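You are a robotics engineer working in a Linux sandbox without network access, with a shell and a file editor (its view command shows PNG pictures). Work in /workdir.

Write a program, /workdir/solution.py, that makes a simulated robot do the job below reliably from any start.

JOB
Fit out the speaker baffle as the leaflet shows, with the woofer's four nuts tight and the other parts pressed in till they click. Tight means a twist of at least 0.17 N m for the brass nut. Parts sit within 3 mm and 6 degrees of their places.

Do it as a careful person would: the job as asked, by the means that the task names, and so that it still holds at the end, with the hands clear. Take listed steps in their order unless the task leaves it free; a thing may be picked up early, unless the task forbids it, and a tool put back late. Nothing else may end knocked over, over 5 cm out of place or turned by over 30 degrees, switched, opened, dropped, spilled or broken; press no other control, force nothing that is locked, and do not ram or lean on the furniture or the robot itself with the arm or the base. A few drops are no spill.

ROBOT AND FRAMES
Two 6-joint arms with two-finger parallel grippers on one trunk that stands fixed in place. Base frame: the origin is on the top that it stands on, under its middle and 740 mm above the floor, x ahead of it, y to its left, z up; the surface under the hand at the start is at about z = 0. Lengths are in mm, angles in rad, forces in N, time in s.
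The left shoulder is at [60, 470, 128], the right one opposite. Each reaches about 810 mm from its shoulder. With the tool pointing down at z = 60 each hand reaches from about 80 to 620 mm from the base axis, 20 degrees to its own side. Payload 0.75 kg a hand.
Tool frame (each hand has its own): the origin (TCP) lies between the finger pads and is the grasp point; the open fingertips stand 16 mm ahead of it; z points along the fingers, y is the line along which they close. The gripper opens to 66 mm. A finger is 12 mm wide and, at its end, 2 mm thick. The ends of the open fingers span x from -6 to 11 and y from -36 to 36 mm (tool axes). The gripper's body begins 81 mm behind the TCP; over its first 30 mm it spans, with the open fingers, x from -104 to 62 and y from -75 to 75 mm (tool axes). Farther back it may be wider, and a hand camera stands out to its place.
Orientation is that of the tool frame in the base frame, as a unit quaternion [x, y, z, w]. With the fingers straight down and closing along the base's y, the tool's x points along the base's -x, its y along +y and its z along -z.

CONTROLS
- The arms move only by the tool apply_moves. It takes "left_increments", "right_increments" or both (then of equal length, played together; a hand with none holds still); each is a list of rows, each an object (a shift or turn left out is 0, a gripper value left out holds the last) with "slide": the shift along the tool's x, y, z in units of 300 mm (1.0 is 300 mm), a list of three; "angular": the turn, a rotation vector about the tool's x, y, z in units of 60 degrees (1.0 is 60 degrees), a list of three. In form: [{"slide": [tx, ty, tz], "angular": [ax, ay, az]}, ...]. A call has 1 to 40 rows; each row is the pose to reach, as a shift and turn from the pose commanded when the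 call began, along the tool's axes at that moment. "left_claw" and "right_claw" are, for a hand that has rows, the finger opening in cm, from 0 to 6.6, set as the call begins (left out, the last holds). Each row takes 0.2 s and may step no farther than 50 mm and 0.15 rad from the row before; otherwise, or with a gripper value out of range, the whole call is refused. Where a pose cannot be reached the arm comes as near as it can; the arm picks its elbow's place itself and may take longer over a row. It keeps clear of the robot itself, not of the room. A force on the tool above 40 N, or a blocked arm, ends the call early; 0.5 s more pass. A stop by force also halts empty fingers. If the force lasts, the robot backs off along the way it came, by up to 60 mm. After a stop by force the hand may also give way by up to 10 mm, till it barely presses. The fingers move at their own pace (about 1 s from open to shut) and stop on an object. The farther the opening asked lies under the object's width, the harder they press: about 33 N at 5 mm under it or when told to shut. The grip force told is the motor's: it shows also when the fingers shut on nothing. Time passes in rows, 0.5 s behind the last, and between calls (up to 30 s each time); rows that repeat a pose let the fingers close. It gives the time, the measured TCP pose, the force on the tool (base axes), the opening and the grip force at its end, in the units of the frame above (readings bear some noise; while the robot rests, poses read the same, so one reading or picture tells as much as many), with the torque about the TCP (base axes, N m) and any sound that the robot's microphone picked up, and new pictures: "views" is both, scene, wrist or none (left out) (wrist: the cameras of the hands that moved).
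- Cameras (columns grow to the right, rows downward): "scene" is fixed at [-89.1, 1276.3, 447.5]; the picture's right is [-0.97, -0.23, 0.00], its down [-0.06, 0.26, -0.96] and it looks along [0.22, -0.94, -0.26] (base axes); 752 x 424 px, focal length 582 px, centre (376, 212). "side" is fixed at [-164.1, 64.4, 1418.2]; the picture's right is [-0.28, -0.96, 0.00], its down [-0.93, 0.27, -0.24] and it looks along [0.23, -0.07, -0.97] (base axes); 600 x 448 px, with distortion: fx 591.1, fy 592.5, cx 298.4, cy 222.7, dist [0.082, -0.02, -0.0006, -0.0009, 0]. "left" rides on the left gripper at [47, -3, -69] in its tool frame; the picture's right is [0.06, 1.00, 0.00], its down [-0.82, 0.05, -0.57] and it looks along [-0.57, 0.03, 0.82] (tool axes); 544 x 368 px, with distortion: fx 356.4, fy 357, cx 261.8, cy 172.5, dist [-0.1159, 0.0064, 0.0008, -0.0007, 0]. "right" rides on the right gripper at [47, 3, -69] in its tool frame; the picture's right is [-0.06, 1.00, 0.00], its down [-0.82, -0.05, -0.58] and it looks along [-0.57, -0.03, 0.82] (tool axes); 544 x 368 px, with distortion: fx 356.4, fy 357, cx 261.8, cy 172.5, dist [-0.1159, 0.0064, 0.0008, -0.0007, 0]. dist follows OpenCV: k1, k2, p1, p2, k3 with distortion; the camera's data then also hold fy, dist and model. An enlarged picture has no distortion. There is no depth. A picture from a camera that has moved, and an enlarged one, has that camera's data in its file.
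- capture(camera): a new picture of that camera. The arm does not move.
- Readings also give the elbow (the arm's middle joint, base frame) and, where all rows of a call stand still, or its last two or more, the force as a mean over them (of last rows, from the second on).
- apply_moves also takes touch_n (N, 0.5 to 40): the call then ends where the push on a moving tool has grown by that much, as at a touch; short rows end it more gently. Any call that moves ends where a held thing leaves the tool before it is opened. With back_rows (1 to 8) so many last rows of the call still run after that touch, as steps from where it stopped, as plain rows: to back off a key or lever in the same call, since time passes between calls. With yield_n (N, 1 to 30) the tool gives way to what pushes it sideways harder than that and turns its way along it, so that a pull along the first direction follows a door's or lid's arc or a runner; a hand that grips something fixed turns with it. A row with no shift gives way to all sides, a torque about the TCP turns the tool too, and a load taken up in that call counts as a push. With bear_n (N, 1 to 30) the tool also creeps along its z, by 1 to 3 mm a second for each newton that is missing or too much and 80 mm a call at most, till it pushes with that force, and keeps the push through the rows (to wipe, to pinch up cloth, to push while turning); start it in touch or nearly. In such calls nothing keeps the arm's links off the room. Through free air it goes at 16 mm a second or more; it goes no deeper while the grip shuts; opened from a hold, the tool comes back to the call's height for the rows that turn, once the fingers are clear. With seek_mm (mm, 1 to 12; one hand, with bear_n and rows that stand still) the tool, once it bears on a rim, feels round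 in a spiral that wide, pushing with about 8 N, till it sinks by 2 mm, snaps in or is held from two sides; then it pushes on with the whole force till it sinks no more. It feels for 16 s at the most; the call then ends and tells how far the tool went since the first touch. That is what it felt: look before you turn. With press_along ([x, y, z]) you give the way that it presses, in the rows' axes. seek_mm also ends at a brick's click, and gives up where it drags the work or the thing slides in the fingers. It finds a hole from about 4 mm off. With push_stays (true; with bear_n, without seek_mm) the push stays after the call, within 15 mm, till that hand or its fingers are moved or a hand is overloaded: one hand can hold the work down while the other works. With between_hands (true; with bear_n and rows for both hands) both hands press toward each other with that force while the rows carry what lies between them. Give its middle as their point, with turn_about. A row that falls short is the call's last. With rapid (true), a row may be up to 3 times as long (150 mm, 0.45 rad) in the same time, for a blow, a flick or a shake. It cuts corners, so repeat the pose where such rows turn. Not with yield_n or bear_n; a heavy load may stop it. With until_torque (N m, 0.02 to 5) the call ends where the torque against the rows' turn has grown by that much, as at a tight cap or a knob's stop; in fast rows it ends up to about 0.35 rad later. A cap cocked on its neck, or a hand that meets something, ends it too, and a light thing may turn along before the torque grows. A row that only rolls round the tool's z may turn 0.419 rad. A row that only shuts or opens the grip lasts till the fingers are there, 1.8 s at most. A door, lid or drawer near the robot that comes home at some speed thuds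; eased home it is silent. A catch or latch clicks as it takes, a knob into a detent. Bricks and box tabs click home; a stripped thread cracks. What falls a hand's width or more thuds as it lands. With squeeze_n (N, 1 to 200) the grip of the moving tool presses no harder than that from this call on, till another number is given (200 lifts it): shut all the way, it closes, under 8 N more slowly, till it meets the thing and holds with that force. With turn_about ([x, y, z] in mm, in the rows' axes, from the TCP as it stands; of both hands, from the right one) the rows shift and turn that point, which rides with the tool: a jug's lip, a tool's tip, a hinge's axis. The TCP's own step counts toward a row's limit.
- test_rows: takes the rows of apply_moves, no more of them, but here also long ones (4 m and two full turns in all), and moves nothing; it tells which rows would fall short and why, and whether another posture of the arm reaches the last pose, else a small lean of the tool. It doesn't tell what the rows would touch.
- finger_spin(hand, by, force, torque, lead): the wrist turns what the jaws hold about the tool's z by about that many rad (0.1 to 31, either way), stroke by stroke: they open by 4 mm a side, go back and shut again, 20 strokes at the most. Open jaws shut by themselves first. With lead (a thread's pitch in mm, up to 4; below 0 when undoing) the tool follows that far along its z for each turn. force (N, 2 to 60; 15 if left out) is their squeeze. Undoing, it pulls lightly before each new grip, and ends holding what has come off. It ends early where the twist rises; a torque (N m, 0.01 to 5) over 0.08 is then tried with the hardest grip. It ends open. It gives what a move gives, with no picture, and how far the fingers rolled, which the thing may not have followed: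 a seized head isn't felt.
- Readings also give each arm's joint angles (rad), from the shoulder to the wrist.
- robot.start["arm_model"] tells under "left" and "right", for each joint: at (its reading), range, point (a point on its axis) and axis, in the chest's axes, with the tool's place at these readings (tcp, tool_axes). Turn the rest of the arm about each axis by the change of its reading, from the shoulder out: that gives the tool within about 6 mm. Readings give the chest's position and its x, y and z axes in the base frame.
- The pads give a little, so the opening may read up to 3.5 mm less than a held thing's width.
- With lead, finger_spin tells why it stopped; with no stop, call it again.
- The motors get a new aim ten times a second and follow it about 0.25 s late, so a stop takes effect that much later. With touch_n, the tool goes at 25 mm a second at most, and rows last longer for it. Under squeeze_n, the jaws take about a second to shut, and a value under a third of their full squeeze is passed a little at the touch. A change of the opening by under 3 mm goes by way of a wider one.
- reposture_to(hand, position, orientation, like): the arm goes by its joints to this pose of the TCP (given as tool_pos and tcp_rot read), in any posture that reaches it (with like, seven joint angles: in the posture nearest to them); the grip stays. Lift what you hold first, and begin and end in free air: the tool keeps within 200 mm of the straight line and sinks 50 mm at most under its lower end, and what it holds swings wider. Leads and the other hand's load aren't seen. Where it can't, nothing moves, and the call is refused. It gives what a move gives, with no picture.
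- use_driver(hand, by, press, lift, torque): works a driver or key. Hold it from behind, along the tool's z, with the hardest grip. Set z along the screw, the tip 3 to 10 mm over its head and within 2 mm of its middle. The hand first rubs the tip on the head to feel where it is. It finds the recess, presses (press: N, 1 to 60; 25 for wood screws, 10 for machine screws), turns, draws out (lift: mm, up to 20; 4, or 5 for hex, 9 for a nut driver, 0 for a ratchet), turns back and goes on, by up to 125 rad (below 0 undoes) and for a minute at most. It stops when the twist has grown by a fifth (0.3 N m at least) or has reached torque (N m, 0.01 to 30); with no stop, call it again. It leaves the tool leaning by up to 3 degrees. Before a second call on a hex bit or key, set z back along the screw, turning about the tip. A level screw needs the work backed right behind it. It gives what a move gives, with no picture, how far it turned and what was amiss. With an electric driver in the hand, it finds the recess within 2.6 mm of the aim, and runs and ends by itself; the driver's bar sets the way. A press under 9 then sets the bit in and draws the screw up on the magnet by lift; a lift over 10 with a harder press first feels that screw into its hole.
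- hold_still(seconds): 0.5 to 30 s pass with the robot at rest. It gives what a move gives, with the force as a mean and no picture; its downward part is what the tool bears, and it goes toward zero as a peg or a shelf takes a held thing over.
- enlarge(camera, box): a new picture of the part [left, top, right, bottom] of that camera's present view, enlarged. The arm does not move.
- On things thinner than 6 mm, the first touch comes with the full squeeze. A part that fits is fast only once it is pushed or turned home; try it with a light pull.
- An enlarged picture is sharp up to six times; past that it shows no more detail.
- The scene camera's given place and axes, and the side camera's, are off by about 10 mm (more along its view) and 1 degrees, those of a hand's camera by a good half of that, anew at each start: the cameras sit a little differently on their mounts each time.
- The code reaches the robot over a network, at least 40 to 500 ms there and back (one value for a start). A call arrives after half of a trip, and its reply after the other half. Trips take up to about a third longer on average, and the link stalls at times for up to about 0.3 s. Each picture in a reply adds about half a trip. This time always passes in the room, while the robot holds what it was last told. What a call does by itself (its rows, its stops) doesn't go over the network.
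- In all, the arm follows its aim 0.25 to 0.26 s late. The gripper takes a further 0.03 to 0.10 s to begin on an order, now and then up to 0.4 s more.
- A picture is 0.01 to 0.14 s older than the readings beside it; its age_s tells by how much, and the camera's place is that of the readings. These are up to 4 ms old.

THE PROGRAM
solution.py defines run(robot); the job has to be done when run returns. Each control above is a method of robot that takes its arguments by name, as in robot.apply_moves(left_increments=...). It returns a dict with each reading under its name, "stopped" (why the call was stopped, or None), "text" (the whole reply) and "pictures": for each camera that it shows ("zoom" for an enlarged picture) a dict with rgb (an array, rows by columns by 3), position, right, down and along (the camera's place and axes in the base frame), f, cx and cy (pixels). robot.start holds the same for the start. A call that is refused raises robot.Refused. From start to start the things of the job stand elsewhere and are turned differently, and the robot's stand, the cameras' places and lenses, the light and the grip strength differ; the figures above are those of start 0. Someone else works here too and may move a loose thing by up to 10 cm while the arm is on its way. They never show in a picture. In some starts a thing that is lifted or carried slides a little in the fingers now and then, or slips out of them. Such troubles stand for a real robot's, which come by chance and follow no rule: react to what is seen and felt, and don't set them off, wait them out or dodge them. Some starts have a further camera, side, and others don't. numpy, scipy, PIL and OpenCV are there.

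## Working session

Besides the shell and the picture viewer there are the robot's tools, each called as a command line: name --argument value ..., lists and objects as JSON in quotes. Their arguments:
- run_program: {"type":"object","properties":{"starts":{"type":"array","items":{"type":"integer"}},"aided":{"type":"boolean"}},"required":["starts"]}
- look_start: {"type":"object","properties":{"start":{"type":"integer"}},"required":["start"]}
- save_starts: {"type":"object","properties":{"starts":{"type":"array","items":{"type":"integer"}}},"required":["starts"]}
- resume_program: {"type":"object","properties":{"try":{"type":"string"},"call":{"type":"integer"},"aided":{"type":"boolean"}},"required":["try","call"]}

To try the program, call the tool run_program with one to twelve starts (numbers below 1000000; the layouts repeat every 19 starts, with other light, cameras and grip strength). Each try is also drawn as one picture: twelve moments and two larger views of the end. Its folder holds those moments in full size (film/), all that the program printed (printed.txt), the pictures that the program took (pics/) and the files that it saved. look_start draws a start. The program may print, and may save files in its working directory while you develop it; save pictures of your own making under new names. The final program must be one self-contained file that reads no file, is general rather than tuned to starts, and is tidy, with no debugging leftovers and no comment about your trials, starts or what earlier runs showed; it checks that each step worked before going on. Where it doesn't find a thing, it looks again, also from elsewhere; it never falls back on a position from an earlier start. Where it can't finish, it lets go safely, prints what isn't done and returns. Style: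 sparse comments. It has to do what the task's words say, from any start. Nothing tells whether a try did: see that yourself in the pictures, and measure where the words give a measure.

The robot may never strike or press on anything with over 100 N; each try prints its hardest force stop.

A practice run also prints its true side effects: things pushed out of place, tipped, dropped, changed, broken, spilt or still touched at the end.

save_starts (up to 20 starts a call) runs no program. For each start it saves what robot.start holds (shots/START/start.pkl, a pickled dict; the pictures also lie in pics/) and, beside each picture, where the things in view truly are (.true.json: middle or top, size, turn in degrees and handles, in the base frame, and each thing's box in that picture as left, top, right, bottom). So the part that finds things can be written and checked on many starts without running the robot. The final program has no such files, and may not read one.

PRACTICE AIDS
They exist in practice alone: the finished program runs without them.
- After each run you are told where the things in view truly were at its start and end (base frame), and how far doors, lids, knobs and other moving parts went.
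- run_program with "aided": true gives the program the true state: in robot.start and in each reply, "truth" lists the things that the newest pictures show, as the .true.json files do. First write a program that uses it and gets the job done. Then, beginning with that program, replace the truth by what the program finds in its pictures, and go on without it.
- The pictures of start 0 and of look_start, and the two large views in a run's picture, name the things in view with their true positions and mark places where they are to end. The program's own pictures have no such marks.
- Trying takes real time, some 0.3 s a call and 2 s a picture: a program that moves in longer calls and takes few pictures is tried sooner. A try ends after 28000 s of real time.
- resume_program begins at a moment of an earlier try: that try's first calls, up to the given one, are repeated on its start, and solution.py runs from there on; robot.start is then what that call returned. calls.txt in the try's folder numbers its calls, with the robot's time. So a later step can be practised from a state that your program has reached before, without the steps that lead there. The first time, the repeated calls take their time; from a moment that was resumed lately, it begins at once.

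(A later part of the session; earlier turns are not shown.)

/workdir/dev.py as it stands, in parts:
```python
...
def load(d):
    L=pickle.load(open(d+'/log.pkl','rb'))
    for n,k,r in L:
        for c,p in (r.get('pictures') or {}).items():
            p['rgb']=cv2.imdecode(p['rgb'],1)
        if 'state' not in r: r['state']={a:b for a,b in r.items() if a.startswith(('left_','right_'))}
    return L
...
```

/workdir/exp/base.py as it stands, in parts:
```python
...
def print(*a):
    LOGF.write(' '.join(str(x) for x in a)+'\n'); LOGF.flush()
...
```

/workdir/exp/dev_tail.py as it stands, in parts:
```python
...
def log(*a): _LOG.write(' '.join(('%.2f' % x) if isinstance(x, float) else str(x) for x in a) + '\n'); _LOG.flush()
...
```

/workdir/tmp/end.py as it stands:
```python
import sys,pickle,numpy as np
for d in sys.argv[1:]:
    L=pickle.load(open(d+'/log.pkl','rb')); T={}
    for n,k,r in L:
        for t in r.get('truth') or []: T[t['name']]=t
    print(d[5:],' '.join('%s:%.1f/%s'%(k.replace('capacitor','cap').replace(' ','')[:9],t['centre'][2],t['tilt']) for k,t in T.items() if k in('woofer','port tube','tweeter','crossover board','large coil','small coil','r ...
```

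```bash
cd /workdir; python3 tmp/end.py runs/028_start* 2>&1 | cut -c1-400; grep -av crept runs/028_start60/out.txt | cut -c1-260 | tail -80
```

```text
028_start57 woofer:62.0/0 tweeter:39.0/0 porttube:52.0/0 crossover:46.0/0 largecoil:56.0/0 smallcoil:54.0/0 largecap:62.0/0 smallcap:58.0/1 resistor:52.0/0
028_start60 woofer:62.0/0 tweeter:25.0/0 porttube:33.0/0 crossover:22.0/0 largecoil:11.0/0 smallcoil:18.0/0 largecap:26.0/0 smallcap:13.0/0 resistor:17.0/0
028_start61 woofer:62.0/0 tweeter:39.0/0 porttube:52.0/0 crossover:46.0/0 largecoil:56.0/0 smallcoil:54.0/0 largecap:62.0/0 smallcap:58.0/1 resistor:52.0/0
028_start65 woofer:62.0/0 tweeter:25.0/0 porttube:33.0/0 crossover:22.0/0 largecoil:20.0/0 smallcoil:15.0/29 largecap:17.0/0 smallcap:13.0/0 resistor:17.0/0
028_start66 woofer:59.0/3 tweeter:36.0/3 porttube:46.0/3 crossover:43.0/3 largecoil:50.0/3 smallcoil:50.0/3 largecap:60.0/1 smallcap:57.0/3 resistor:53.0/3
028_start68 woofer:62.0/0 tweeter:39.0/0 porttube:52.0/0 crossover:46.0/0 largecoil:56.0/0 smallcoil:54.0/0 largecap:62.0/0 smallcap:58.0/2 resistor:52.0/0
028_start70 woofer:62.0/0 tweeter:16.0/0 porttube:33.0/0 crossover:22.0/0 largecoil:11.0/0 smallcoil:9.0/0 largecap:26.0/0 smallcap:22.0/0 resistor:17.0/0
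028_start71 woofer:62.0/0 tweeter:39.0/0 porttube:52.0/0 crossover:46.0/0 largecoil:56.0/0 smallcoil:54.0/0 largecap:62.0/0 smallcap:58.0/0 resistor:52.0/0
028_start72 woofer:62.0/0 tweeter:39.0/0 porttube:52.0/0 crossover:46.0/0 largecoil:56.0/0 smallcoil:54.0/0 largecap:62.0/0 smallcap:58.0/0 resistor:52.0/0
028_start75 woofer:62.0/0 tweeter:39.0/0 porttube:52.0/0 crossover:46.0/0 largecoil:56.0/0 smallcoil:54.0/0 largecap:62.0/1 smallcap:58.0/0 resistor:52.0/0
  truth T[65, 607, 9] tilt 0 yaw 178 1000.10
brass nut left final 1.99 lean 12.00 to [-135.   53.   31.] tilt 0.00 t 1000.10
 before grasp [-0.3  0.4 -0.3  0.1  0.1 -0. ] 0.72 137 T[65, 607, 9] tilt 0 yaw 178
 gripped 21.30 of 21.60 [ 0.7 -0.1 -0.4] F[1.5 0.9 7.1] Mz -0.03 w 21.3/22 t 1009 
 in hand [ 0.1  0.  -0.1  0.2 -0.1  0. ] [-0.2  0.  21.9] 0.68 95 21.30
 carrier [-0.5  0.2 -0. ] yaw -95.24 z 10.11 0.59 162 0.88 31
 in hand [ 0.3  0.1 -0.2 -0.2  0.6 -0. ] [ 0.   0.1 21.7] 0.68 95 21.30
 carrier [ 0.1 -0.  -0.1] yaw -95.23 z 10.01 0.57 152 0.85 32
 hover [-0.5 -1.6 21.9] [-0.3 -0.4 -0.2] F[ 0.3 -0.4  2.2] Mz -0.02 w 21.3/21 t 1018 
 carrier [-0.3  0.3 -0.7] yaw -95.38 z 9.26 0.65 187 0.86 39
 review [0.1 0.5 0.4] tilt 0.30 0.71 119 T[335, 324, 49] tilt 0 yaw 58 T[270, 195, 29] tilt 0 yaw -96
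 carrier [ 0.3 -0.2  0.6] yaw -95.22 z 9.82 0.59 165 0.84 37
 review [-0.   0.3  0.8] tilt 0.20 0.73 141 T[335, 324, 49] tilt 0 yaw 58 T[270, 195, 29] tilt 0 yaw -96
 screw left -2.80 2.80 1036.40
  stroke from [-1.  -0.1 -0.2] q5 -2.77 F[-5.   2.3 -0.3] Mz -0.01 w 28.9/0 t 1040 
  turn 5.56 [-0.1  0.2 -1.4] q5 2.79 F[ 2.7 -2.6  6. ] Mz 0.04 w 20.6/21 t 1046 
  stroke from [ 0.1 -0.2 -1.4] q5 -2.79 F[ 3.5 -0.1 -2.2] Mz -0.01 w 28.7/0 t 1052 
  turn 11.14 [-0.3  0.6 -1.6] q5 2.79 F[ 2.9  0.1 -2.9] Mz -0.03 w 20.9/21 t 1056 
  stroke from [-0.6 -1.  -0.8] q5 -2.79 F[ 1.4  0.  -2.9] Mz 0.01 w 28.7/0 t 1060 
  turn 16.72 [ 0.4  0.5 -1. ] q5 2.79 F[ 5.2 -1.2  0.1] Mz -0.04 w 20.8/21 t 1065 
  stroke from [-0.7 -0.6 -0.4] q5 -2.79 F[ 1.7 -0.3 -2.5] Mz 0.03 w 28.7/0 t 1069 
  turn 22.31 [-0.4  1.1 -0.6] q5 2.80 F[ 1.2 -0.6 -3. ] Mz -0.03 w 20.5/21 t 1074 
  stroke from [-1.2 -0.7  0.1] q5 -2.78 F[-0.4  0.8 -2.5] Mz -0.01 w 28.7/0 t 1077 
  turn 27.88 [-0.1  0.7  0.1] q5 2.79 F[ 0.9  1.2 -2.5] Mz 0.04 w 20.9/21 t 1082 
  stroke from [-0.1 -0.5  0.6] q5 -2.79 F[ 1.5 -0.4 -1.4] Mz 0.06 w 28.9/0 t 1086 
  turn 33.46 [-0.3  1.2  0.3] q5 2.79 F[ 0.8  1.6 -1.3] Mz -0.02 w 20.8/21 t 1090 
  stroke from [-0.1 -0.8  1. ] q5 -2.79 F[ 0.6 -1.   0.2] Mz -0.01 w 28.4/0 t 1094 
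  turn 38.07 [2.  3.5 1.1] q5 1.81 F[0.8 0.7 2. ] Mz -0.15 w 20.3/21 t 1102 stopped in row 28 (left hand): the torque grew by the amount asked;=
 carrier [-0.5  0.6 -0.3] yaw -95.48 z 9.55 0.67 259 0.57 102
 review [-0.  -0.1 -3.4] tilt 0.14 0.80 142 T[335, 325, 44] tilt 0 yaw 48 T[269, 196, 29] tilt 0 yaw -95
  stroke from [-0.8 -3.1  0.9] q5 1.38 F[-1.5  0.3 -3.4] Mz 0.01 w 29.3/0 t 1106 
  tighten 39.17 [-0.4 -0.3  1.4] q5 2.48 F[-0.4  4.1  0. ] Mz 0.14 w 21.1/21 t 1114 
  stroke from [ 0.2 -0.  -1.2] q5 -2.78 F[ 3.9 -2.3  0.4] Mz 0.02 w 28.9/0 t 1119 
  turn 39.48 [ 0.8 -0.9 -1. ] q5 -2.47 F[-0.3  0.5 -0.1] Mz -0.09 w 20.5/20 t 1121 stopped in row 7 (left hand): the torque grew by the amount asked;=
 carrier [ 0.5 -0.9  0.8] yaw -95.50 z 10.39 0.74 89 0.78 30
 review [-0.5  0.1 -4.4] tilt 0.52 0.69 142 T[335, 325, 44] tilt 0 yaw 42 T[270, 196, 29] tilt 0 yaw -96
  stroke from [-1.6  2.5  1.5] q5 -2.68 F[ 1.6 -0.1 -2.8] Mz -0.05 w 28.7/0 t 1127 
  tighten 40.57 [0.8 3.2 3.5] q5 -1.59 F[ 2.8  0.7 -0.3] Mz 0.05 w 21.1/21 t 1134 
  stroke from [-1.1 -0.9  0.2] q5 -2.81 F[-1.   0.2  0.6] Mz -0.03 w 28.8/0 t 1139 
  turn 40.90 [-0.5  1.  -0.1] q5 -2.48 F[ 0.2 -0.5  1.7] Mz -0.05 w 20.6/21 t 1142 stopped in row 7 (left hand): the torque grew by the amount asked;=
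 carrier [-0.4  0.5 -0. ] yaw -95.46 z 10.36 0.74 83 0.79 29
 review [-0.5  0.1 -4.4] tilt 0.57 0.72 142 T[335, 325, 44] tilt 0 yaw 41 T[269, 196, 29] tilt 0 yaw -95
  stroke from [-0.9  2.1  0.2] q5 -2.67 F[ 5.6 -2.9 -1.7] Mz 0.02 w 28.6/0 t 1145 
  tighten 41.99 [1.6 4.4 0.8] q5 -1.58 F[ 6.6 -0.7  0.8] Mz 0.02 w 20.9/21 t 1154 
  stroke from [-0.4  1.   0.8] q5 -2.80 F[-3.8  2.6 -0.6] Mz -0.02 w 28.8/0 t 1157 
  turn 42.32 [ 0.1 -0.2  0.9] q5 -2.47 F[-0.5 -0.2  0.3] Mz -0.03 w 20.8/21 t 1159 stopped in row 7 (left hand): the torque grew by the amount asked;=
 carrier [-0.4  0.   0.2] yaw -95.25 z 10.53 0.73 86 0.78 29
 review [-0.5  0.1 -4.4] tilt 0.66 0.74 142 T[334, 325, 44] tilt 0 yaw 40 T[269, 196, 29] tilt 0 yaw -95
  stroke from [-1.1  2.7  0.1] q5 -2.67 F[-0.1  1.3 -3.2] Mz 0.00 w 28.5/0 t 1163 
  tighten 43.42 [1.3 2.8 2.4] q5 -1.57 F[-1.7 -0.3 -5.1] Mz 0.05 w 20.9/21 t 1171 
  stroke from [ 0.8 -1.2  0.5] q5 -2.80 F[-2.6  2.   0.5] Mz 0.02 w 28.9/0 t 1176 
  turn 43.84 [ 1.6 -6.1  0.7] q5 -2.38 F[ 2.  -3.2 -1. ] Mz -0.32 w 18.4/21 t 1178 stopped in row 7 (left hand): the torque grew by the amount asked;=
 carrier [-0.4  0.2 -0. ] yaw -95.31 z 10.50 0.73 88 0.79 28
 review [-0.7 -0.  -4.7] tilt 0.28 0.71 142 T[334, 325, 44] tilt 0 yaw 38 T[269, 196, 29] tilt 0 yaw -95
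  stroke from [-1.6  1.8  0. ] q5 -2.59 F[-0.1  0.8 -3.3] Mz 0.00 w 29.0/0 t 1182 
  tighten 44.93 [0.6 1.5 2.7] q5 -1.50 F[ 1.8 -0.5 -4.3] Mz 0.02 w 20.7/21 t 1190 
  stroke from [-1.1 -0.8 -0.4] q5 -2.80 F[ 1.1 -0.3  1.6] Mz 0.05 w 28.6/0 t 1195 
  turn 45.31 [-0.1  1.4 -0.9] q5 -2.43 F[ 0.3 -0.3  2.7] Mz -0.07 w 20.6/21 t 1197 stopped in row 7 (left hand): the torque grew by the amount asked;=
 carrier [ 0.1  0.1 -0. ] yaw -95.38 z 10.47 0.69 81 0.78 26
 review [-0.5  0.1 -4.5] tilt 0.53 0.68 142 T[334, 325, 44] tilt 0 yaw 37 T[269, 196, 29] tilt 0 yaw -95
  stroke from [-1.   1.2 -0.1] q5 -2.63 F[1.  0.7 1.4] Mz 0.03 w 28.4/0 t 1203 
  tighten 45.55 [-0.8  2.4 -0.6] q5 -2.38 F[ 0.2 -0.6  4.4] Mz -0.02 w 20.6/20 t 1206 stopped in row 12 (left hand): the torque grew by the amount asked;=
 carrier [-0.1 -0.3  0. ] yaw -95.20 z 10.50 0.67 76 0.78 26
 review [-0.5  0.1 -4.6] tilt 0.57 0.68 142 T[334, 325, 44] tilt 0 yaw 37 T[269, 196, 29] tilt 0 yaw -95
  stroke from [-1.3  2.8 -0.6] q5 -2.57 F[-2.2  1.5  0.3] Mz -0.03 w 29.5/0 t 1209 
  tighten 45.77 [-0.9  2.8 -0.5] q5 -2.35 F[ 0.8 -0.5  1.9] Mz -0.06 w 20.6/21 t 1212 stopped in row 11 (left hand): the torque grew by the amount asked;=
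DONE brass nut clicks 0 1216.20
SETBACK the left hand fell short 1225.60 
SETBACK the left hand fell short 1229.30 
SETBACK the left hand fell short 1232.70 
SETBACK the left hand fell short 1236.30 
SETBACK the left hand fell short 1239.60 
SETBACK the left hand fell short 1243.00 
SETBACK the left hand fell short 1246.40 
SETBACK the left hand fell short 1250.30 
SETBACK the left hand fell short 1253.60 
SETBACK the left hand fell short 1256.90 
SETBACK the left hand fell short 1260.30 
SETBACK the left hand fell short 1263.70 
END 1273.90
```

```bash
cd /workdir; cat tmp/c2.py | head -50; grep -an "" runs/028_start60/out.txt | grep -av crept | cut -c1-240 | head -50; wc -l runs/028_start60/calls.txt; tail -45 runs/028_start60/calls.txt | cut -c1-300
```

```text
import sys,pickle,numpy as np
np.set_printoptions(precision=1,suppress=True,linewidth=200)
a=sys.argv[1:]
while a:
    d,i0,i1=a[:3]; a=a[3:]; L=pickle.load(open('/workdir/runs/'+d+'/log.pkl','rb')); print(d); q0=None
    for i in range(int(i0),int(i1)+1):
        n,k,r=L[i]
        if n!='apply_moves': print(i,n); continue
        s='left' if 'left_increments' in k else 'right'; q=np.array(r[s+'_joint angles'])[[0,1,3,4,5,6]]; q0=q if q0 is None else q0
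        print(i,r['time'],s[0],len(k[s+'_increments']),np.array(r[s+'_tool_pos']),'F',np.array(r[s+'_contact_force']),'M',(np.array(r[s+'_moment'])*100).round(),'dq',((q-q0)*1000).round(),'w',r[s+'_grip_width'],r.get('heard') or '',r['stopped'] or '')
32:sights ['l', 'l', 'l', 'l', 'l', 'l', 'l', 'l', 'l', 'l', 'r', 'r', 'r', 'r'] shots ['l', 'l', 'l', 'l', 'l', 'l', 'l', 'l', 'l', 'l', 'l', 'l', 'l', 'l', 'l', 'l', 'l', 'r', 'r', 'r', 'r', 'r', 'r', 'r', 'r', 'r', 'r', 'r']
33:misfit 0.62 3.66
34:board [284.2 181.6  -0. ] -89.96 0.60
35:leaflet [445.2 226.6   2. ] -92.81 0.85
36: candidates woofer [(np.float64(1.03), [328.0, 447.0, 39.0], 0)]
37: candidates crossover board [(np.float64(1.22), [296.0, -37.0, 24.0], 0)]
38: candidates large coil [(np.float64(1.75), [255.0, -313.0, 10.0], 1)]
39: candidates small coil [(np.float64(1.69), [306.0, -132.0, 20.0], 1)]
40: candidates tweeter [(np.float64(0.98), [367.0, -112.0, 26.0], 0)]
41: candidates brass nut [(np.float64(1.8), [69.0, 608.0, 9.0], 0), (np.float64(1.71), [201.0, 479.0, 19.0], 0), (np.float64(1.7), [250.0, 556.0, 19.0], 0), (np.float64(1.61), [394.0, 274.0, 17.0], 0)]
42: candidates large capacitor [(np.float64(0.86), [249.0, -166.0, 27.0], 0)]
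43: candidates resistor [(np.float64(1.28), [307.0, -182.0, 18.0], 0), (np.float64(0.85), [169.0, 536.0, 10.0], 91), (np.float64(0.69), [100.0, -75.0, 9.0], 2)]
44: candidates small capacitor [(np.float64(0.9), [196.0, -225.0, 13.0], 0)]
45: candidates port tube [(np.float64(0.98), [37.0, -197.0, 33.0], 1), (np.float64(0.53), [14.0, -20.0, 19.0], 97), (np.float64(0.45), [144.0, 539.0, 13.0], 91)]
46:left [-0.   1.3  0.9] [ 0.1  0.3 -0.7  0.3 -0.4  1.1  0.   0. ] [ 2.6  1.2 -0.1] [ 1.   0.5 -0.6]
47:right [ 0.  -1.3  0.1] [-0.9 -0.3 -0.5  2.8 -0.8  2.1  0.   0.1] [-3.6  2.3 11.9] [-0.4  0.3  0.2]
48:surveyed 93.80 missing [] ('off', [])
51: recognise woofer moved [0.2 0.4 0.1] foot [328.2 446.9  10.1] tilt 0.16 0.73 654
52:  truth T[325, 445, 38] tilt 0 yaw -86 128.90
53:woofer left final 1.09 lean 0.00 to [-82.   0.  24.] tilt 0.00 t 128.90
55: carrier [-0.1  0.   0.7] yaw -89.98 z 9.70 0.88 287 0.87 287
57: before grasp [0.5 0.3 0.4 0.1 0.1 0.1] 0.68 377 T[325, 445, 38] tilt 0 yaw -86
61: gripped 55.40 of 54.60 [ 1.5 -0.4  1. ] F[-1.5 -1.8  5.2] Mz -0.02 w 55.4/21 t 141 
64: in hand [-0.5  0.1  0.3 -0.1 -0.9  0.1] [-0.2  0.1 52.1] 0.60 244 55.40
66: in hand [-0.1 -0.  -0.1 -0.1 -0.1 -0.1] [-0.3  0.1 52. ] 0.59 245 55.40
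67: carrier [ 0.2  0.2 -0. ] yaw -89.88 z 9.68 0.88 74 0.88 75
68: hover [ 0.5  0.4 28.3] [-0.2  0.1 -0. ] F[-0.5 -0.3 -3.1] Mz -0.01 w 55.4/21 t 147 
89: carrier [-0.4 -0.1 -0.1] yaw -90.01 z 9.55 0.74 600 0.80 187
90: review [0.3 0.4 0.2] tilt 0.13 0.72 411 T[265, 262, 62] tilt 0 yaw -90 T[265, 180, 29] tilt 0 yaw -90
91:DONE woofer clicks 0 164.80
93: recognise brass nut moved [ 0.1  0.5 -0.6] foot [201.1 479.9   9.7] tilt 0.24 0.63 119
94:  truth T[197, 478, 18] tilt 0 yaw -2 170.50
95:brass nut left final 1.84 lean 12.00 to [-135.  -53.   31.] tilt 0.00 t 170.50
97: before grasp [ 0.4 -0.1 -0.6 -0.1 -0.2 -0. ] 0.75 136 T[197, 478, 18] tilt 0 yaw -2
99: gripped 21.00 of 21.60 [ 0.6  0.2 -0.1] F[4.4 1.  9. ] Mz 0.03 w 21.0/21 t 179 
102: in hand [ 0.7 -0.1 -0.9  0.1  1.   0. ] [-0.3 -0.1 20.7] 0.51 90 20.60
103: carrier [0.2 0.  0.9] yaw -89.89 z 10.43 0.72 134 0.93 55
105: in hand [-2.4  0.   2.   0.2 -3.7  0.1] [-2.8 -0.  22.7] 0.49 94 20.60
106: carrier [-0.2 -0.1 -0.1] yaw -89.88 z 10.32 0.74 135 0.93 55
107: hover [ 0.2 -1.9 20.2] [ 2.6  2.4 -0.2] F[ 0.2 -1.1  2.8] Mz 0.02 w 20.6/21 t 185 
122: carrier [-0.2 -0.3 -0.8] yaw -89.89 z 9.48 0.61 322 0.83 80
123: review [0.1 0.1 0.8] tilt 0.07 0.83 112 T[212, 315, 49] tilt 0 yaw -59 T[265, 180, 29] tilt 0 yaw -90
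125: carrier [0.5 0.2 1. ] yaw -89.93 z 10.47 0.69 284 0.90 93
126: review [-0.1 -0.1  0.6] tilt 0.29 0.79 142 T[212, 315, 49] tilt 0 yaw -59 T[265, 180, 29] tilt 0 yaw -90
128: screw left -2.80 2.80 202.90
129:  stroke from [-0.8  0.6 -0.1] q5 -2.79 F[ 1.1 -0.2  1.2] Mz 0.01 w 28.4/0 t 205 
130:  turn 5.58 [-1.   0.4 -1.9] q5 2.79 F[ 0.4 -3.2  4.3] Mz 0.00 w 20.6/20 t 211 
132:  stroke from [ 0.   0.7 -0.8] q5 -2.80 F[ 0.7  0.2 -3.7] Mz 0.00 w 28.8/0 t 218 
133:  turn 11.17 [ 0.1  0.  -0. ] q5 2.79 F[ 1.5 -0.5 -1.8] Mz 0.02 w 20.6/21 t 222 
135:  stroke from [-0.2 -0.8  0.3] q5 -2.77 F[ 0.4 -0.6  2.3] Mz -0.04 w 28.9/0 t 227 
798 runs/028_start60/calls.txt
754 1206.4 s apply_moves
755 1208.6 s apply_moves
756 1208.7 s capture
757 1212.3 s apply_moves
758 1213.1 s apply_moves
759 1214.4 s apply_moves
760 1216.2 s apply_moves
761 1224.6 s apply_moves
762 1225.6 s apply_moves
763 1226.4 s apply_moves
764 1227.4 s apply_moves
765 1229.3 s apply_moves
766 1230.1 s apply_moves
767 1231.0 s apply_moves
768 1232.7 s apply_moves
769 1233.5 s apply_moves
770 1234.5 s apply_moves
771 1236.3 s apply_moves
772 1237.1 s apply_moves
773 1238.1 s apply_moves
774 1239.6 s apply_moves
775 1240.4 s apply_moves
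776 1241.4 s apply_moves
777 1243.0 s apply_moves
778 1243.8 s apply_moves
779 1244.8 s apply_moves
780 1246.4 s apply_moves
781 1247.2 s apply_moves
782 1248.2 s apply_moves
783 1250.3 s apply_moves
784 1251.1 s apply_moves
785 1252.1 s apply_moves
786 1253.6 s apply_moves
787 1254.3 s apply_moves
788 1255.3 s apply_moves
789 1256.9 s apply_moves
790 1257.7 s apply_moves
791 1258.6 s apply_moves
792 1260.3 s apply_moves
793 1261.1 s apply_moves
794 1262.1 s apply_moves
795 1263.7 s apply_moves
796 1264.5 s apply_moves
797 1265.5 s apply_moves
798 1273.9 s apply_moves
```

```bash
cd /workdir; python3 - <<'E'
import pickle,numpy as np
np.set_printoptions(precision=2,suppress=True,linewidth=200)
L=pickle.load(open('runs/028_start60/log.pkl','rb'))
print(len(L))
for i in range(len(L)-42,len(L)-30):
    n,k,r=L[i]
    if n!='apply_moves': print(i,n); continue
    s='left' if 'left_increments' in k else 'right'
    print(i,s,len(k[s+'_increments']),r['time'],r[s+'_tool_pos'],r[s+'_joint angles'],r.get('stopped'))
    t=r.get('text','')
    print('   ',[l for l in t.split('\n') if 'reach' in l or 'short' in l][:3])
n,k,r=L[-1]; print(r['left_tool_pos'],r['right_tool_pos'], r['text'][:600])
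E
cat exp/dev_tail.py | head -80
```

```text
799
757 left 28 1212.3 [332.9, 329.4, 58.3] [0.475, 0.005, 0.0, 2.168, 0.0, 0.976, 2.351] stopped in row 11 (left hand): the torque grew by the amount asked; the commanded pose is now the measured one
    []
758 left 1 1213.1 [332.9, 329.4, 58.3] [0.475, 0.005, 0.0, 2.168, 0.0, 0.974, 2.353] None
    []
759 left 1 1214.4 [333.2, 329.9, 58.3] [0.476, 0.005, 0.0, 2.168, -0.003, 0.976, 2.365] None
    []
760 left 6 1216.2 [333.0, 329.8, 105.9] [0.476, -0.07, 0.0, 2.073, -0.003, 1.159, 2.375] None
    []
761 left 32 1224.6 [83.4, -137.9, 134.1] [1.613, 0.777, 0.0, 0.73, -0.253, 1.358, 0.777] None
    []
762 left 6 1225.6 [25.2, -146.4, 142.7] [1.709, 0.796, 0.0, 0.674, -0.26, 1.36, 0.737] None
    ["left hand out of reach, approached as far as the arm can: row 2 (row 2: the arm would meet the robot's body; short by 17.0 mm and 0.035 rad)"]
763 left 1 1226.4 [25.1, -146.5, 142.7] [1.709, 0.796, 0.0, 0.672, -0.26, 1.36, 0.737] None
    []
764 left 2 1227.4 [25.0, -146.7, 142.8] [1.709, 0.796, 0.0, 0.67, -0.26, 1.361, 0.737] None
    []
765 left 4 1229.3 [24.4, -147.5, 142.2] [1.71, 0.798, 0.0, 0.672, -0.262, 1.354, 0.737] None
    ["left hand out of reach, approached as far as the arm can: row 1 (row 1: the arm would meet the robot's body; short by 28.0 mm and 0.017 rad)"]
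766 left 1 1230.1 [24.3, -147.4, 141.9] [1.71, 0.798, 0.0, 0.674, -0.264, 1.354, 0.737] None
    []
767 left 2 1231.0 [24.1, -147.4, 141.5] [1.71, 0.798, 0.0, 0.674, -0.264, 1.354, 0.737] None
    []
768 left 4 1232.7 [24.1, -147.4, 140.7] [1.71, 0.798, 0.0, 0.675, -0.264, 1.353, 0.737] None
    ["left hand out of reach, approached as far as the arm can: row 1 (row 1: the arm would meet the robot's body; short by 30.0 mm and 0.035 rad)"]
[266.5, 436.2, 245.0] [265.3, -444.4, 248.6] time: 1273.9
left_tool_pos: [266.5, 436.2, 245.0]
left_tcp_rot: [-0.005, 0.982, -0.008, -0.187]
left_contact_force: [5.0, -1.1, 2.0]
left_mean force: [5.04, -0.88, 1.49]
left_moment: [0.03, -0.12, 0.02]
left_grip_width: 65.7
left_finger_force: 0.0
left_joint angles: [0.106, -0.257, 0.0, 1.836, 0.061, 1.936, 0.127]
left_elbow: [43.9, 472.6, 431.9]
right_tool_pos: [265.3, -444.4, 248.6]
right_tcp_rot: [-0.027, 0.984, -0.017, -0.177]
right_contact_force: [-0.1, -1.1, -0.6]
right_mean force: [-0.06, 0.11, 0.13]
right_moment: [0.02, 0.02, 0.0]
right_grip_width: 65.7
right_finger_force: 0.1
right_jo

# ---------------- dev harness ----------------
import pickle, time as _time
np.set_printoptions(precision=1, suppress=True, linewidth=170)
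_LOG = open('out.txt', 'w'); _REC = []; _TRUTH = {}
def log(*a): _LOG.write(' '.join(('%.2f' % x) if isinstance(x, float) else str(x) for x in a) + '\n'); _LOG.flush()
def dump(): pickle.dump(_REC, open('log.pkl', 'wb'))
class Spy:
    def __init__(s, robot): s._r = robot; s.start = robot.start; s.Refused = robot.Refused; s.truth = list(robot.start.get('truth') or []); s.rec('start', {}, robot.start)
    def rec(s, n, k, r):
        q = dict(r)
        if r.get('pictures'):
            q['pictures'] = {c: dict(p, rgb=cv2.imencode('.png', p['rgb'])[1]) for c, p in r['pictures'].items()}
            s.truth = r.get('truth') or []
        _REC.append((n, {a: b for a, b in k.items()}, q))
    def __getattr__(s, n):
        def f(**k):
            r = getattr(s._r, n)(**k); s.rec(n, k, r); return r
        return f
def draw(view, items, name):
    im = view.rgb[:, :, ::-1].astype(np.uint8).copy(); m = view.blind > 0; im[m] = im[m] // 2 + np.uint8([50, 0, 50])
    for k, (pieces, pose, others) in enumerate(items):
        for x, y in view.edges(pieces, pose, others)[1]: cv2.circle(im, (int(x * 8), int(y * 8)), 7, [(0, 0, 255), (0, 255, 0), (255, 0, 255), (255, 255, 0)][k % 4], -1, cv2.LINE_AA, 3)
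    cv2.imwrite('o_%03d_%s.jpg' % (len(_REC), name.replace(' ', '_')), im)

_VIEWS = []
def trace(arm, view, q): view.rgb is arm.lens["rgb"] or _VIEWS.append(dict(i=len(_REC) - 1, side=arm.side, q=q, R=view.pose.R, p=view.pose.p, errors=arm.errors.copy(), opening=arm.opening, load=arm.load and arm.load.kind.name))
def now(): return next(r['time'] for n, k, r in _REC[::-1] if 'time' in r)
def dump(): pickle.dump(_REC, open('log.pkl', 'wb')); pickle.dump(_VIEWS, open('views.pkl', 'wb'))
def txt(r): return ' | '.join(l for l in r['text'].split('\n') if not l.startswith(('left', 'right', 'chest', 'time', 'truth', 'stops so far'))).replace('; the commanded pose is now the measured one', ';=')[:300]
```

View /workdir/start0/pics/000_scene.png

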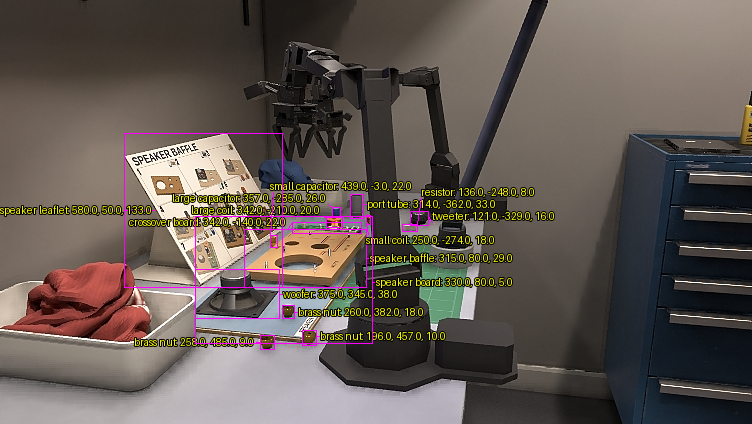

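```bash
cd /workdir; grep -av crept runs/028_start65/out.txt | grep -av "  turn\|stroke from" | cut -c1-220 | tail -70
```

```text
 recognise brass nut moved [21.4  7.6  6.4] foot [359.4 337.9  46.4] tilt 56.37 0.56 206
  truth T[266, 315, 44] tilt 0 yaw 7 904.20
 recognise brass nut moved [ 6.9 -4.  18.7] foot [366.3 335.2  71.1] tilt 98.26 0.43 217
  truth T[266, 315, 44] tilt 0 yaw 7 909.00
 candidates brass nut [(np.float64(0.75), [292.0, 321.0, 40.0], 90), (np.float64(0.68), [361.0, 332.0, 38.0], 91), (np.float64(0.64), [351.0, 333.0, 38.0], 92)]
SETBACK the brass nut is not where it was 926.50 
 recognise brass nut moved [-3.1  0.4  4.6] foot [288.9 313.7  49.1] tilt 121.77 0.57 180
  truth T[266, 315, 44] tilt 0 yaw 7 935.10
 candidates brass nut [(np.float64(0.74), [234.0, 277.0, 38.0], 92), (np.float64(0.4), [294.0, 321.0, 47.0], 89), (np.float64(0.37), [295.0, 321.0, 46.0], 89)]
SETBACK the brass nut is not where it was 948.60 
 recognise brass nut moved [ 10.5 -17.6  11.5] foot [251.5 259.3  54.6] tilt 127.38 0.51 228
  truth T[266, 315, 44] tilt 0 yaw 7 955.50
 recognise brass nut moved [17.7 -7.2 21. ] foot [270.9 252.3  70.4] tilt 89.20 0.34 239
  truth T[264, 209, 44] tilt 0 yaw -77 961.00
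 candidates brass nut [(np.float64(0.58), [227.0, 272.0, 38.0], 89)]
SETBACK the brass nut is not where it was 977.10 
 candidates crossover board [(np.float64(1.13), [346.0, -38.0, 22.0], 0)]
 candidates large coil [(np.float64(1.57), [335.0, -137.0, 22.0], 1)]
 candidates small coil [(np.float64(1.03), [466.0, 89.0, 12.0], 1), (np.float64(0.83), [217.0, 96.0, 21.0], 91)]
 candidates tweeter [(np.float64(0.92), [417.0, -112.0, 25.0], 0)]
 candidates brass nut [(np.float64(0.97), [337.0, 322.0, 41.0], 90), (np.float64(0.8), [216.0, 172.0, 43.0], 91), (np.float64(0.76), [219.0, 303.0, 40.0], 89)]
 candidates large capacitor [(np.float64(0.93), [139.0, -172.0, 17.0], 0), (np.float64(0.72), [236.0, 210.0, 20.0], 90), (np.float64(0.69), [235.0, 142.0, 20.0], 90)]
 candidates resistor [(np.float64(1.21), [225.0, -174.0, 18.0], 0), (np.float64(0.92), [324.0, 333.0, 38.0], 90), (np.float64(0.92), [218.0, 487.0, 11.0], 90)]
 candidates small capacitor [(np.float64(0.75), [293.0, 328.0, 37.0], 90), (np.float64(0.73), [355.0, 337.0, 40.0], 90), (np.float64(0.7), [340.0, -275.0, 14.0], 0)]
 candidates port tube [(np.float64(0.81), [210.0, -254.0, 35.0], 0), (np.float64(0.64), [192.0, 101.0, 14.0], 93)]
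 recognise brass nut moved [-16.2  10.5  11.3] foot [320.7 339.5  47.8] tilt 57.85 0.57 205
  truth T[266, 315, 44] tilt 0 yaw 7 1087.40
 recognise brass nut moved [-20.9 -12.5  -1.7] foot [299.6 328.3  51.2] tilt 93.88 0.52 223
  truth T[266, 315, 44] tilt 0 yaw 7 1092.20
brass nut left relay 7.61 lean 93.64 to [317.3 375.1  20.5] tilt 93.88 t 1092.20
 before grasp [ 0.   1.8 -0.2  0.2  0.  -1.4] 0.40 191 T[266, 315, 44] tilt 0 yaw 7
 gripped 0.10 of 17 [ 0.1 -1.1  0.9] F[ 0.  -0.6  3.3] Mz 0.03 w 0.1/23 t 1104 
SETBACK the fingers missed the brass nut 1104.80 
 recognise brass nut moved [ 1.9  4.6 -8. ] foot [301.4 333.4  37.9] tilt 57.87 0.50 226
  truth T[266, 315, 44] tilt 0 yaw 7 1113.20
 recognise brass nut moved [-10.6  -4.3   7.4] foot [290.9 330.3  48.6] tilt 82.32 0.54 198
  truth T[266, 315, 44] tilt 0 yaw 7 1118.50
brass nut left relay 6.95 lean 82.32 to [308.8 375.1  18.8] tilt 82.32 t 1118.50
 before grasp [ 4.  -0.3 -1.5  0.8  0.   0.6] 0.42 209 T[266, 315, 44] tilt 0 yaw 7
 gripped 0.00 of 17 [-2.1 -1.9  0.3] F[ 1.2 -0.4  2.4] Mz -0.02 w 0.0/22 t 1128 
SETBACK the fingers missed the brass nut 1129.00 
 recognise brass nut moved [13.6  0.1 18. ] foot [308.7 329.6  69.3] tilt 111.41 0.49 218
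  truth T[266, 315, 44] tilt 0 yaw 7 1143.00
 recognise brass nut moved [-14.6   3.7 -14.2] foot [293.9 333.6  49.9] tilt 75.48 0.56 230
  truth T[266, 315, 44] tilt 0 yaw 7 1150.80
brass nut left relay 8.18 lean 75.48 to [320.1 386.6  17.8] tilt 75.48 t 1150.80
 before grasp [-1.6 -5.7 -0.7 -0.2 -0.  -2.7] 0.28 169 T[266, 315, 44] tilt 0 yaw 7
SETBACK the brass nut has moved 1156.00 
 recognise brass nut moved [ 4.8 -2.5 18.1] foot [298.9 331.1  72.5] tilt 106.64 0.48 217
  truth T[266, 315, 44] tilt 0 yaw 7 1165.00
 recognise brass nut moved [  1.5   1.4 -23. ] foot [300.2 332.5  44.7] tilt 74.09 0.55 229
  truth T[266, 315, 44] tilt 0 yaw 7 1176.60
brass nut left relay 8.94 lean 75.07 to [313.  374.2  17.6] tilt 74.09 t 1176.60
 before grasp [ 1.7 -4.2 -0.3  0.1 -0.  -0.2] 0.28 195 T[266, 315, 44] tilt 0 yaw 7
SETBACK the brass nut has moved 1182.60 
 recognise brass nut moved [10.5 -2.4 17.7] foot [310.9 329.8  67.9] tilt 111.83 0.49 218
  truth T[266, 315, 44] tilt 0 yaw 7 1196.40
 recognise brass nut moved [-16.7   3.4 -12.8] foot [294.  333.6  49.7] tilt 74.94 0.58 229
  truth T[266, 315, 44] tilt 0 yaw 7 1203.70
brass nut left relay 9.71 lean 74.94 to [320.1 386.5  17.7] tilt 74.94 t 1203.70
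 before grasp [-1.2 -5.5 -1.2 -0.1 -0.  -2.8] 0.28 168 T[266, 315, 44] tilt 0 yaw 7
SETBACK the brass nut has moved 1209.70 
 recognise brass nut moved [ 4.9 -2.7 18.3] foot [299.2 330.8  72.7] tilt 107.36 0.47 221
  truth T[266, 315, 44] tilt 0 yaw 7 1218.80
 recognise brass nut moved [  3.5   3.2 -18. ] foot [302.4 334.   49.7] tilt 73.56 0.56 230
  truth T[266, 315, 44] tilt 0 yaw 7 1230.40
brass nut left relay 7.74 lean 74.58 to [309.  375.3  17.5] tilt 73.56 t 1230.40
 before grasp [-4.8  7.4 -1.1  0.2 -0.  -0.7] 0.22 179 T[266, 315, 44] tilt 0 yaw 7
SETBACK the brass nut has moved 1237.40 
END 1247.10
```

```bash
cd /workdir; grep -av crept runs/028_start65/out.txt | grep -av "  turn\|stroke from" | cut -c1-220 | grep -an "" | sed -n '1,200p' | grep -a -n "SETBACK\|DONE\|DROPPED\|final\|relay" | head -20; echo; grep -av crept runs/028_start70/out.txt | grep -av "  turn\|stroke from" | cut -c1-220 | grep -a -n "SETBACK\|DONE\|DROPPED\|final\|relay" | head -20
```

```text
20:20:woofer left final 1.12 lean 0.00 to [-82.   0.  24.] tilt 0.00 t 138.20
30:30:DONE woofer clicks 0 177.50
33:33:brass nut left final 1.24 lean 0.00 to [-135.  -53.   31.] tilt 0.00 t 182.10
52:52:DONE brass nut clicks 0 315.90
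55:55:brass nut left final 1.34 lean 0.00 to [-29.  53.  31.] tilt 0.00 t 324.10
74:74:DONE brass nut clicks 0 455.90
78:78:SETBACK the brass nut is not where it was 487.00 
81:81:brass nut left final 2.32 lean 12.00 to [-29. -53.  31.] tilt 0.00 t 496.30
84:84:SETBACK the left hand was stopped 509.10 heard: thud | stopped in row 11 (left hand): the held thing left the tool;=
85:85: DROPPED brass nut [369.7 527.4 131.4]
89:89:SETBACK the brass nut is not where it was 532.90 
92:92:brass nut left final 1.26 lean 0.00 to [-29. -53.  31.] tilt 0.00 t 543.50
114:114:DONE brass nut clicks 0 698.30
129:129:SETBACK the brass nut is not where it was 846.10 
133:133:SETBACK the brass nut is not where it was 867.90 
137:137:SETBACK the brass nut is not where it was 895.30 
143:143:SETBACK the brass nut is not where it was 926.50 
147:147:SETBACK the brass nut is not where it was 948.60 
153:153:SETBACK the brass nut is not where it was 977.10 
167:167:brass nut left relay 7.61 lean 93.64 to [317.3 375.1  20.5] tilt 93.88 t 1092.20

20:woofer left relay 2.96 lean 24.00 to [243.6  16.8   9. ] tilt 0.00 t 164.40
27:woofer right final 2.87 lean 24.00 to [-82.   0.  24.] tilt 0.00 t 193.80
37:DONE woofer clicks 0 235.40
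40:brass nut right final 1.70 lean 0.00 to [-135.  -53.   31.] tilt 0.00 t 240.10
53:SETBACK the nut is not between the fingers 369.60 
55:SETBACK the baffle is not where it was 379.60 
81:DONE brass nut clicks 0 531.60
84:brass nut right final 2.21 lean 0.00 to [-29.  53.  31.] tilt 0.00 t 536.10
88:SETBACK the brass nut does not show in the fingers 550.10 
89: DROPPED brass nut [ 359.1 -192.4   95.7]
93:SETBACK the brass nut is not where it was 575.70 
96:brass nut right final 3.64 lean 12.00 to [-29.  53.  31.] tilt 0.00 t 581.80
107:SETBACK the brass nut is not in its place 617.80 
111:SETBACK the brass nut is not where it was 639.80 
114:brass nut left relay 2.30 lean 0.00 to [227.8 -19.3   9. ] tilt 0.00 t 651.90
121:brass nut right final 1.54 lean 0.00 to [-29.  53.  31.] tilt 0.00 t 678.90
149:DONE brass nut clicks 0 866.40
152:brass nut left relay 1.62 lean 0.00 to [147.7   0.3   0. ] tilt 0.00 t 876.10
155:SETBACK the left hand was stopped 884.40 stopped in row 2 (left hand): the held thing left the tool;=
156: DROPPED brass nut [113.7 165.3  32.5]
```

```bash
cd /workdir; grep -av crept runs/028_start65/out.txt | grep -av "  turn\|stroke from" | cut -c1-250 | sed -n '75,128p'; echo; echo ======; grep -av crept runs/028_start70/out.txt | cut -c1-250 | sed -n '38,84p'
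```

```text
 recognise brass nut moved [ 8.4  4.4 -0.5] foot [183.4 561.2  -0. ] tilt 0.08 0.09 140
  truth T[175, 637, 9] tilt 0 yaw 69 470.80
 candidates brass nut [(np.float64(1.4), [176.0, 640.0, 9.0], 0)]
SETBACK the brass nut is not where it was 487.00 
 recognise brass nut moved [ 1.6  1.1 -1. ] foot [324.7 631.   -0.8] tilt 0.10 0.59 142
  truth T[322, 628, 9] tilt 0 yaw 65 496.30
brass nut left final 2.32 lean 12.00 to [-29. -53.  31.] tilt 0.00 t 496.30
 before grasp [ 0.4 -0.1 -0.4 -0.1  0.1  0. ] 0.63 155 T[322, 628, 9] tilt 0 yaw 65
 gripped 20.90 of 21.60 [ 0.5 -0.6 -0. ] F[4.5 2.2 0. ] Mz -0.02 w 20.9/29 t 505 
SETBACK the left hand was stopped 509.10 heard: thud | stopped in row 11 (left hand): the held thing left the tool;=
 DROPPED brass nut [369.7 527.4 131.4]
 recognise brass nut moved [18.9 17.2  2.4] foot [385.1 552.4  19.9] tilt 89.99 0.06 176
  truth T[175, 637, 9] tilt 0 yaw 69 517.40
 candidates brass nut []
SETBACK the brass nut is not where it was 532.90 
 recognise brass nut moved [ 0.7  0.8 -0.4] foot [176.4 640.6  -0.1] tilt 0.22 0.73 143
  truth T[175, 637, 9] tilt 0 yaw 69 543.50
brass nut left final 1.26 lean 0.00 to [-29. -53.  31.] tilt 0.00 t 543.50
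 before grasp [-0.1 -0.   0.   0.1  0.1  0. ] 0.70 142 T[175, 637, 9] tilt 0 yaw 69
 gripped 20.70 of 21.60 [-0.4 -1.   0.5] F[1.9 0.4 5.1] Mz -0.02 w 20.7/29 t 549 
 in hand [-0.1  0.2 -0.2 -0.4  0.4  0. ] [ 3.   0.2 20. ] 0.74 89 20.70
 carrier [-0.2 -0.5  0.5] yaw -90.71 z 10.37 0.67 275 0.84 157
 in hand [-0.5  0.   0.4 -0.1 -1.   0. ] [ 2.5  0.2 20.4] 0.74 89 20.70
 carrier [ 0.3  0.2 -0.2] yaw -90.73 z 10.14 0.71 206 0.91 118
 hover [-0.3 -0.1 20.3] [ 0.6  0.6 -0. ] F[ 1.2 -0.9  2.2] Mz -0.04 w 20.7/29 t 558 
 carrier [ 0.1  0.1 -0.2] yaw -90.77 z 9.95 0.67 329 0.89 190
 review [0.5 0.1 0.1] tilt 0.23 0.67 141 T[265, 208, 49] tilt 0 yaw -37 T[318, 178, 29] tilt 0 yaw -91
 carrier [-0.1 -0.2  0. ] yaw -90.83 z 9.99 0.70 262 0.87 164
 review [0.5 0.  0.3] tilt 0.34 0.64 141 T[265, 208, 49] tilt 0 yaw -37 T[318, 178, 29] tilt 0 yaw -91
 screw left -2.80 2.80 579.20
 carrier [0.6 0.3 0.6] yaw -91.57 z 10.59 0.72 144 0.89 68
 review [ 0.4 -0.7 -4.7] tilt 0.34 0.63 141 T[265, 208, 44] tilt 0 yaw -58 T[317, 178, 29] tilt 0 yaw -91
  tighten 39.27 [-2.7 -0.1 -0.2] q5 2.47 F[ 1.7  1.1 -1.4] Mz 0.26 w 21.1/29 t 667 
 carrier [-1.2 -0.7 -0. ] yaw -91.42 z 10.57 0.70 181 0.68 53
 review [-0.5  0.4 -4.7] tilt 0.70 0.69 142 T[265, 208, 44] tilt 0 yaw -76 T[317, 178, 29] tilt 0 yaw -91
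  tighten 39.78 [-0.5 -0.1  1.3] q5 -2.33 F[ 1.1 -1.1 -0.2] Mz -0.02 w 20.2/29 t 686 stopped in row 16 (left hand): the torque grew by the amount asked;=
 carrier [-0.4  0.6 -1. ] yaw -91.46 z 9.56 0.71 211 0.76 43
 review [-0.2  0.1 -3.4] tilt 0.24 0.83 142 T[264, 209, 44] tilt 0 yaw -77 T[317, 179, 29] tilt 0 yaw -91
  tighten 39.96 [ 0.6  5.4 -0. ] q5 -2.34 F[-0.7  1.1  0.9] Mz -0.09 w 20.5/29 t 695 stopped in row 10 (left hand): the torque grew by the amount asked;=
DONE brass nut clicks 0 698.30
 candidates crossover board [(np.float64(1.22), [346.0, -38.0, 23.0], 1)]
 candidates large coil [(np.float64(1.51), [334.0, -138.0, 22.0], 1)]
 candidates small coil [(np.float64(1.1), [467.0, 88.0, 9.0], 2)]
 candidates tweeter [(np.float64(0.93), [416.0, -113.0, 25.0], 0), (np.float64(0.84), [373.0, 144.0, 39.0], 3)]
 candidates brass nut [(np.float64(0.91), [347.0, 332.0, 38.0], 92), (np.float64(0.9), [295.0, 318.0, 41.0], 91), (np.float64(0.84), [356.0, 332.0, 38.0], 91)]
 candidates large capacitor [(np.float64(0.92), [138.0, -173.0, 17.0], 1)]
 candidates resistor [(np.float64(1.18), [225.0, -173.0, 16.0], 0), (np.float64(0.98), [300.0, 333.0, 33.0], 90), (np.float64(0.97), [323.0, 333.0, 30.0], 92)]
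 candidates small capacitor [(np.float64(0.85), [329.0, 328.0, 36.0], 91)]
 candidates port tube [(np.float64(0.94), [283.0, 153.0, 49.0], 93), (np.float64(0.82), [211.0, -254.0, 33.0], 0)]
 recognise brass nut moved [-8.  14.6 25.5] foot [338.8 340.1  68. ] tilt 125.76 0.64 204
  truth T[266, 315, 44] tilt 0 yaw 7 828.70
 recognise brass nut moved [ 13.7 -11.3 -43.3] foot [352.7 343.9  17.2] tilt 72.59 0.36 63
  truth T[266, 315, 44] tilt 0 yaw 7 834.10
 candidates brass nut [(np.float64(0.98), [292.0, 318.0, 44.0], 92), (np.float64(0.95), [362.0, 333.0, 40.0], 92), (np.float64(0.8), [219.0, 287.0, 41.0], 91)]

======
 recognise brass nut moved [ 0.5  0.7 -0.8] foot [96.3 49.5  0.3] tilt 0.27 0.69 138
  truth T[99, 49, 9] tilt 0 yaw 2 240.10
brass nut right final 1.70 lean 0.00 to [-135.  -53.   31.] tilt 0.00 t 240.10
 before grasp [-0.3  0.1  0.2  0.  -0.   0. ] 0.84 142 T[99, 49, 9] tilt 0 yaw 2
 gripped 21.10 of 21.60 [-0.1  0.3  0.7] F[ 0.2 -2.7  4.2] Mz -0.03 w 21.1/22 t 247 
 in hand [-0.2 -0.  -0.   0.1  0.8 -0. ] [ 1.6 -0.  20. ] 0.62 97 21.10
 carrier [ 0.7 -0.3  0. ] yaw -89.20 z 9.16 0.63 263 0.76 65
 in hand [ 0.   0.  -0.  -0.1 -0.   0. ] [ 1.7 -0.  20. ] 0.61 97 21.10
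 carrier [-0.3  0.6  0.3] yaw -88.98 z 9.50 0.59 153 0.71 30
 hover [-1.3 -0.1 22.1] [-0.4 -0.2 -0.3] F[0.3 0.7 1.4] Mz -0.01 w 21.1/22 t 254 
 carrier [-0.1 -0.6 -0.4] yaw -89.40 z 9.07 0.63 206 0.82 45
 review [-0.2  0.1  0.7] tilt 0.10 0.72 142 T[262, -85, 49] tilt 0 yaw 0 T[315, -220, 29] tilt 0 yaw -90
 carrier [-0.2  0.4  0.1] yaw -89.39 z 9.14 0.60 175 0.80 35
 review [-0.2  0.1  0.6] tilt 0.19 0.71 142 T[262, -85, 49] tilt 0 yaw 0 T[315, -220, 29] tilt 0 yaw -90
 screw right -2.80 2.80 272.00
  stroke from [-0.2 -0.  -0.4] q5 -2.79 F[-0.1 -0.9 -3.3] Mz -0.02 w 28.8/0 t 276 
  turn 5.59 [ 0.1 -0.2 -1.4] q5 2.80 F[ 2.   3.9 10.6] Mz 0.04 w 20.3/22 t 282 
  stroke from [ 0.7  0.9 -0.4] q5 -2.79 F[-1.  -1.3 -1.8] Mz 0.01 w 28.4/0 t 288 
  turn 11.17 [-2.1  4.2  0.2] q5 2.79 F[-0.8  3.  -2.6] Mz 0.00 w 20.4/22 t 293 
  stroke from [-0.  -0.5 -1.9] q5 -2.79 F[0.7 0.9 1.9] Mz 0.02 w 28.9/0 t 301 
  turn 16.75 [-2.7  0.5 -3. ] q5 2.79 F[-0.9  2.3  2.6] Mz 0.04 w 20.7/22 t 305 
  stroke from [ 0.2 -0.  -1.3] q5 -2.78 F[1.8 4.4 0. ] Mz 0.04 w 28.9/0 t 312 
  turn 22.31 [-4.3  0.8 -2.1] q5 2.79 F[-1.3  1.9 -1. ] Mz 0.00 w 20.2/22 t 317 
  stroke from [-0.1 -0.1  0.2] q5 -2.78 F[-2.6 -5.4 -1.2] Mz 0.03 w 29.3/0 t 322 
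  turn 27.87 [-3.8  4.8 -0.2] q5 2.78 F[-0.2  2.5 -0.1] Mz 0.02 w 19.8/22 t 327 
  stroke from [-0.2 -0.3 -0.3] q5 -2.80 F[ 1.9  4.9 -0.9] Mz 0.01 w 28.8/0 t 332 
  turn 33.46 [-5.9 -0.2 -1. ] q5 2.79 F[-2.9  2.2 -2.1] Mz 0.00 w 20.5/22 t 336 
  stroke from [ 0.4  0.3 -0.5] q5 -2.78 F[ 2.9  5.8 -1.1] Mz 0.01 w 29.4/0 t 345 
  turn 39.03 [-5.3 -0.7 -1.2] q5 2.79 F[-2.5  2.8 -1.6] Mz 0.00 w 18.7/22 t 354 
  stroke from [0.1 0.5 0.4] q5 -2.80 F[-3.  -5.1  0.9] Mz -0.04 w 28.6/0 t 360 
  turn 44.63 [5.  2.3 1.8] q5 2.80 F[ 1.2 -2.1  2.3] Mz 0.04 w 0.0/17 t 370 
SETBACK the nut is not between the fingers 369.60 
 CARRIER LOST 0.12 186
SETBACK the baffle is not where it was 379.60 
 baffle again [-5.6 -7.3 -0.1] 0.73 828 T[310, -227, 29] tilt 0 yaw -88
 carrier [-0.9 -0.3  0.8] yaw -87.31 z 9.79 0.62 170 0.67 35
 review [-0.3  0.5 -3.1] tilt 0.25 0.69 141 T[252, -93, 46] tilt 0 yaw -148 T[310, -227, 29] tilt 0 yaw -88
 screw right -2.80 2.80 389.70
  stroke from [-0.8  0.7 -0.8] q5 -2.78 F[-0.5  0.1 -3.1] Mz 0.05 w 28.8/0 t 394 
  turn 50.21 [ 0.6  0.1 -2.1] q5 2.79 F[3.4 6.1 7.3] Mz 0.00 w 20.5/22 t 403 
  stroke from [ 0.5 -0.7  0.1] q5 -2.80 F[-0.3 -2.  -1.2] Mz 0.04 w 29.6/0 t 409 
  turn 55.25 [-0.  -0.5 -0.1] q5 2.25 F[-1.2  0.4  0.5] Mz -0.13 w 20.5/22 t 417 stopped in row 30 (right hand): the torque grew by the amount asked;=
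 carrier [-0.2 -0.3 -0. ] yaw -87.28 z 9.77 0.68 169 0.73 70
 review [ 0.   0.1 -3.7] tilt 0.30 0.70 142 T[251, -94, 44] tilt 0 yaw -22 T[309, -227, 29] tilt 0 yaw -88
  stroke from [ 2.6 -1.9  0.9] q5 1.39 F[-0.3  0.6 -2.4] Mz 0.03 w 29.4/0 t 423 
  tighten 56.33 [ 0.5 -1.3  2.3] q5 2.47 F[-1.6  0.3 -0.1] Mz 0.22 w 20.6/22 t 432 
  stroke from [ 1.  -0.4  0.8] q5 -2.78 F[-2.8 -4.6  0.3] Mz 0.02 w 28.7/0 t 437 
```

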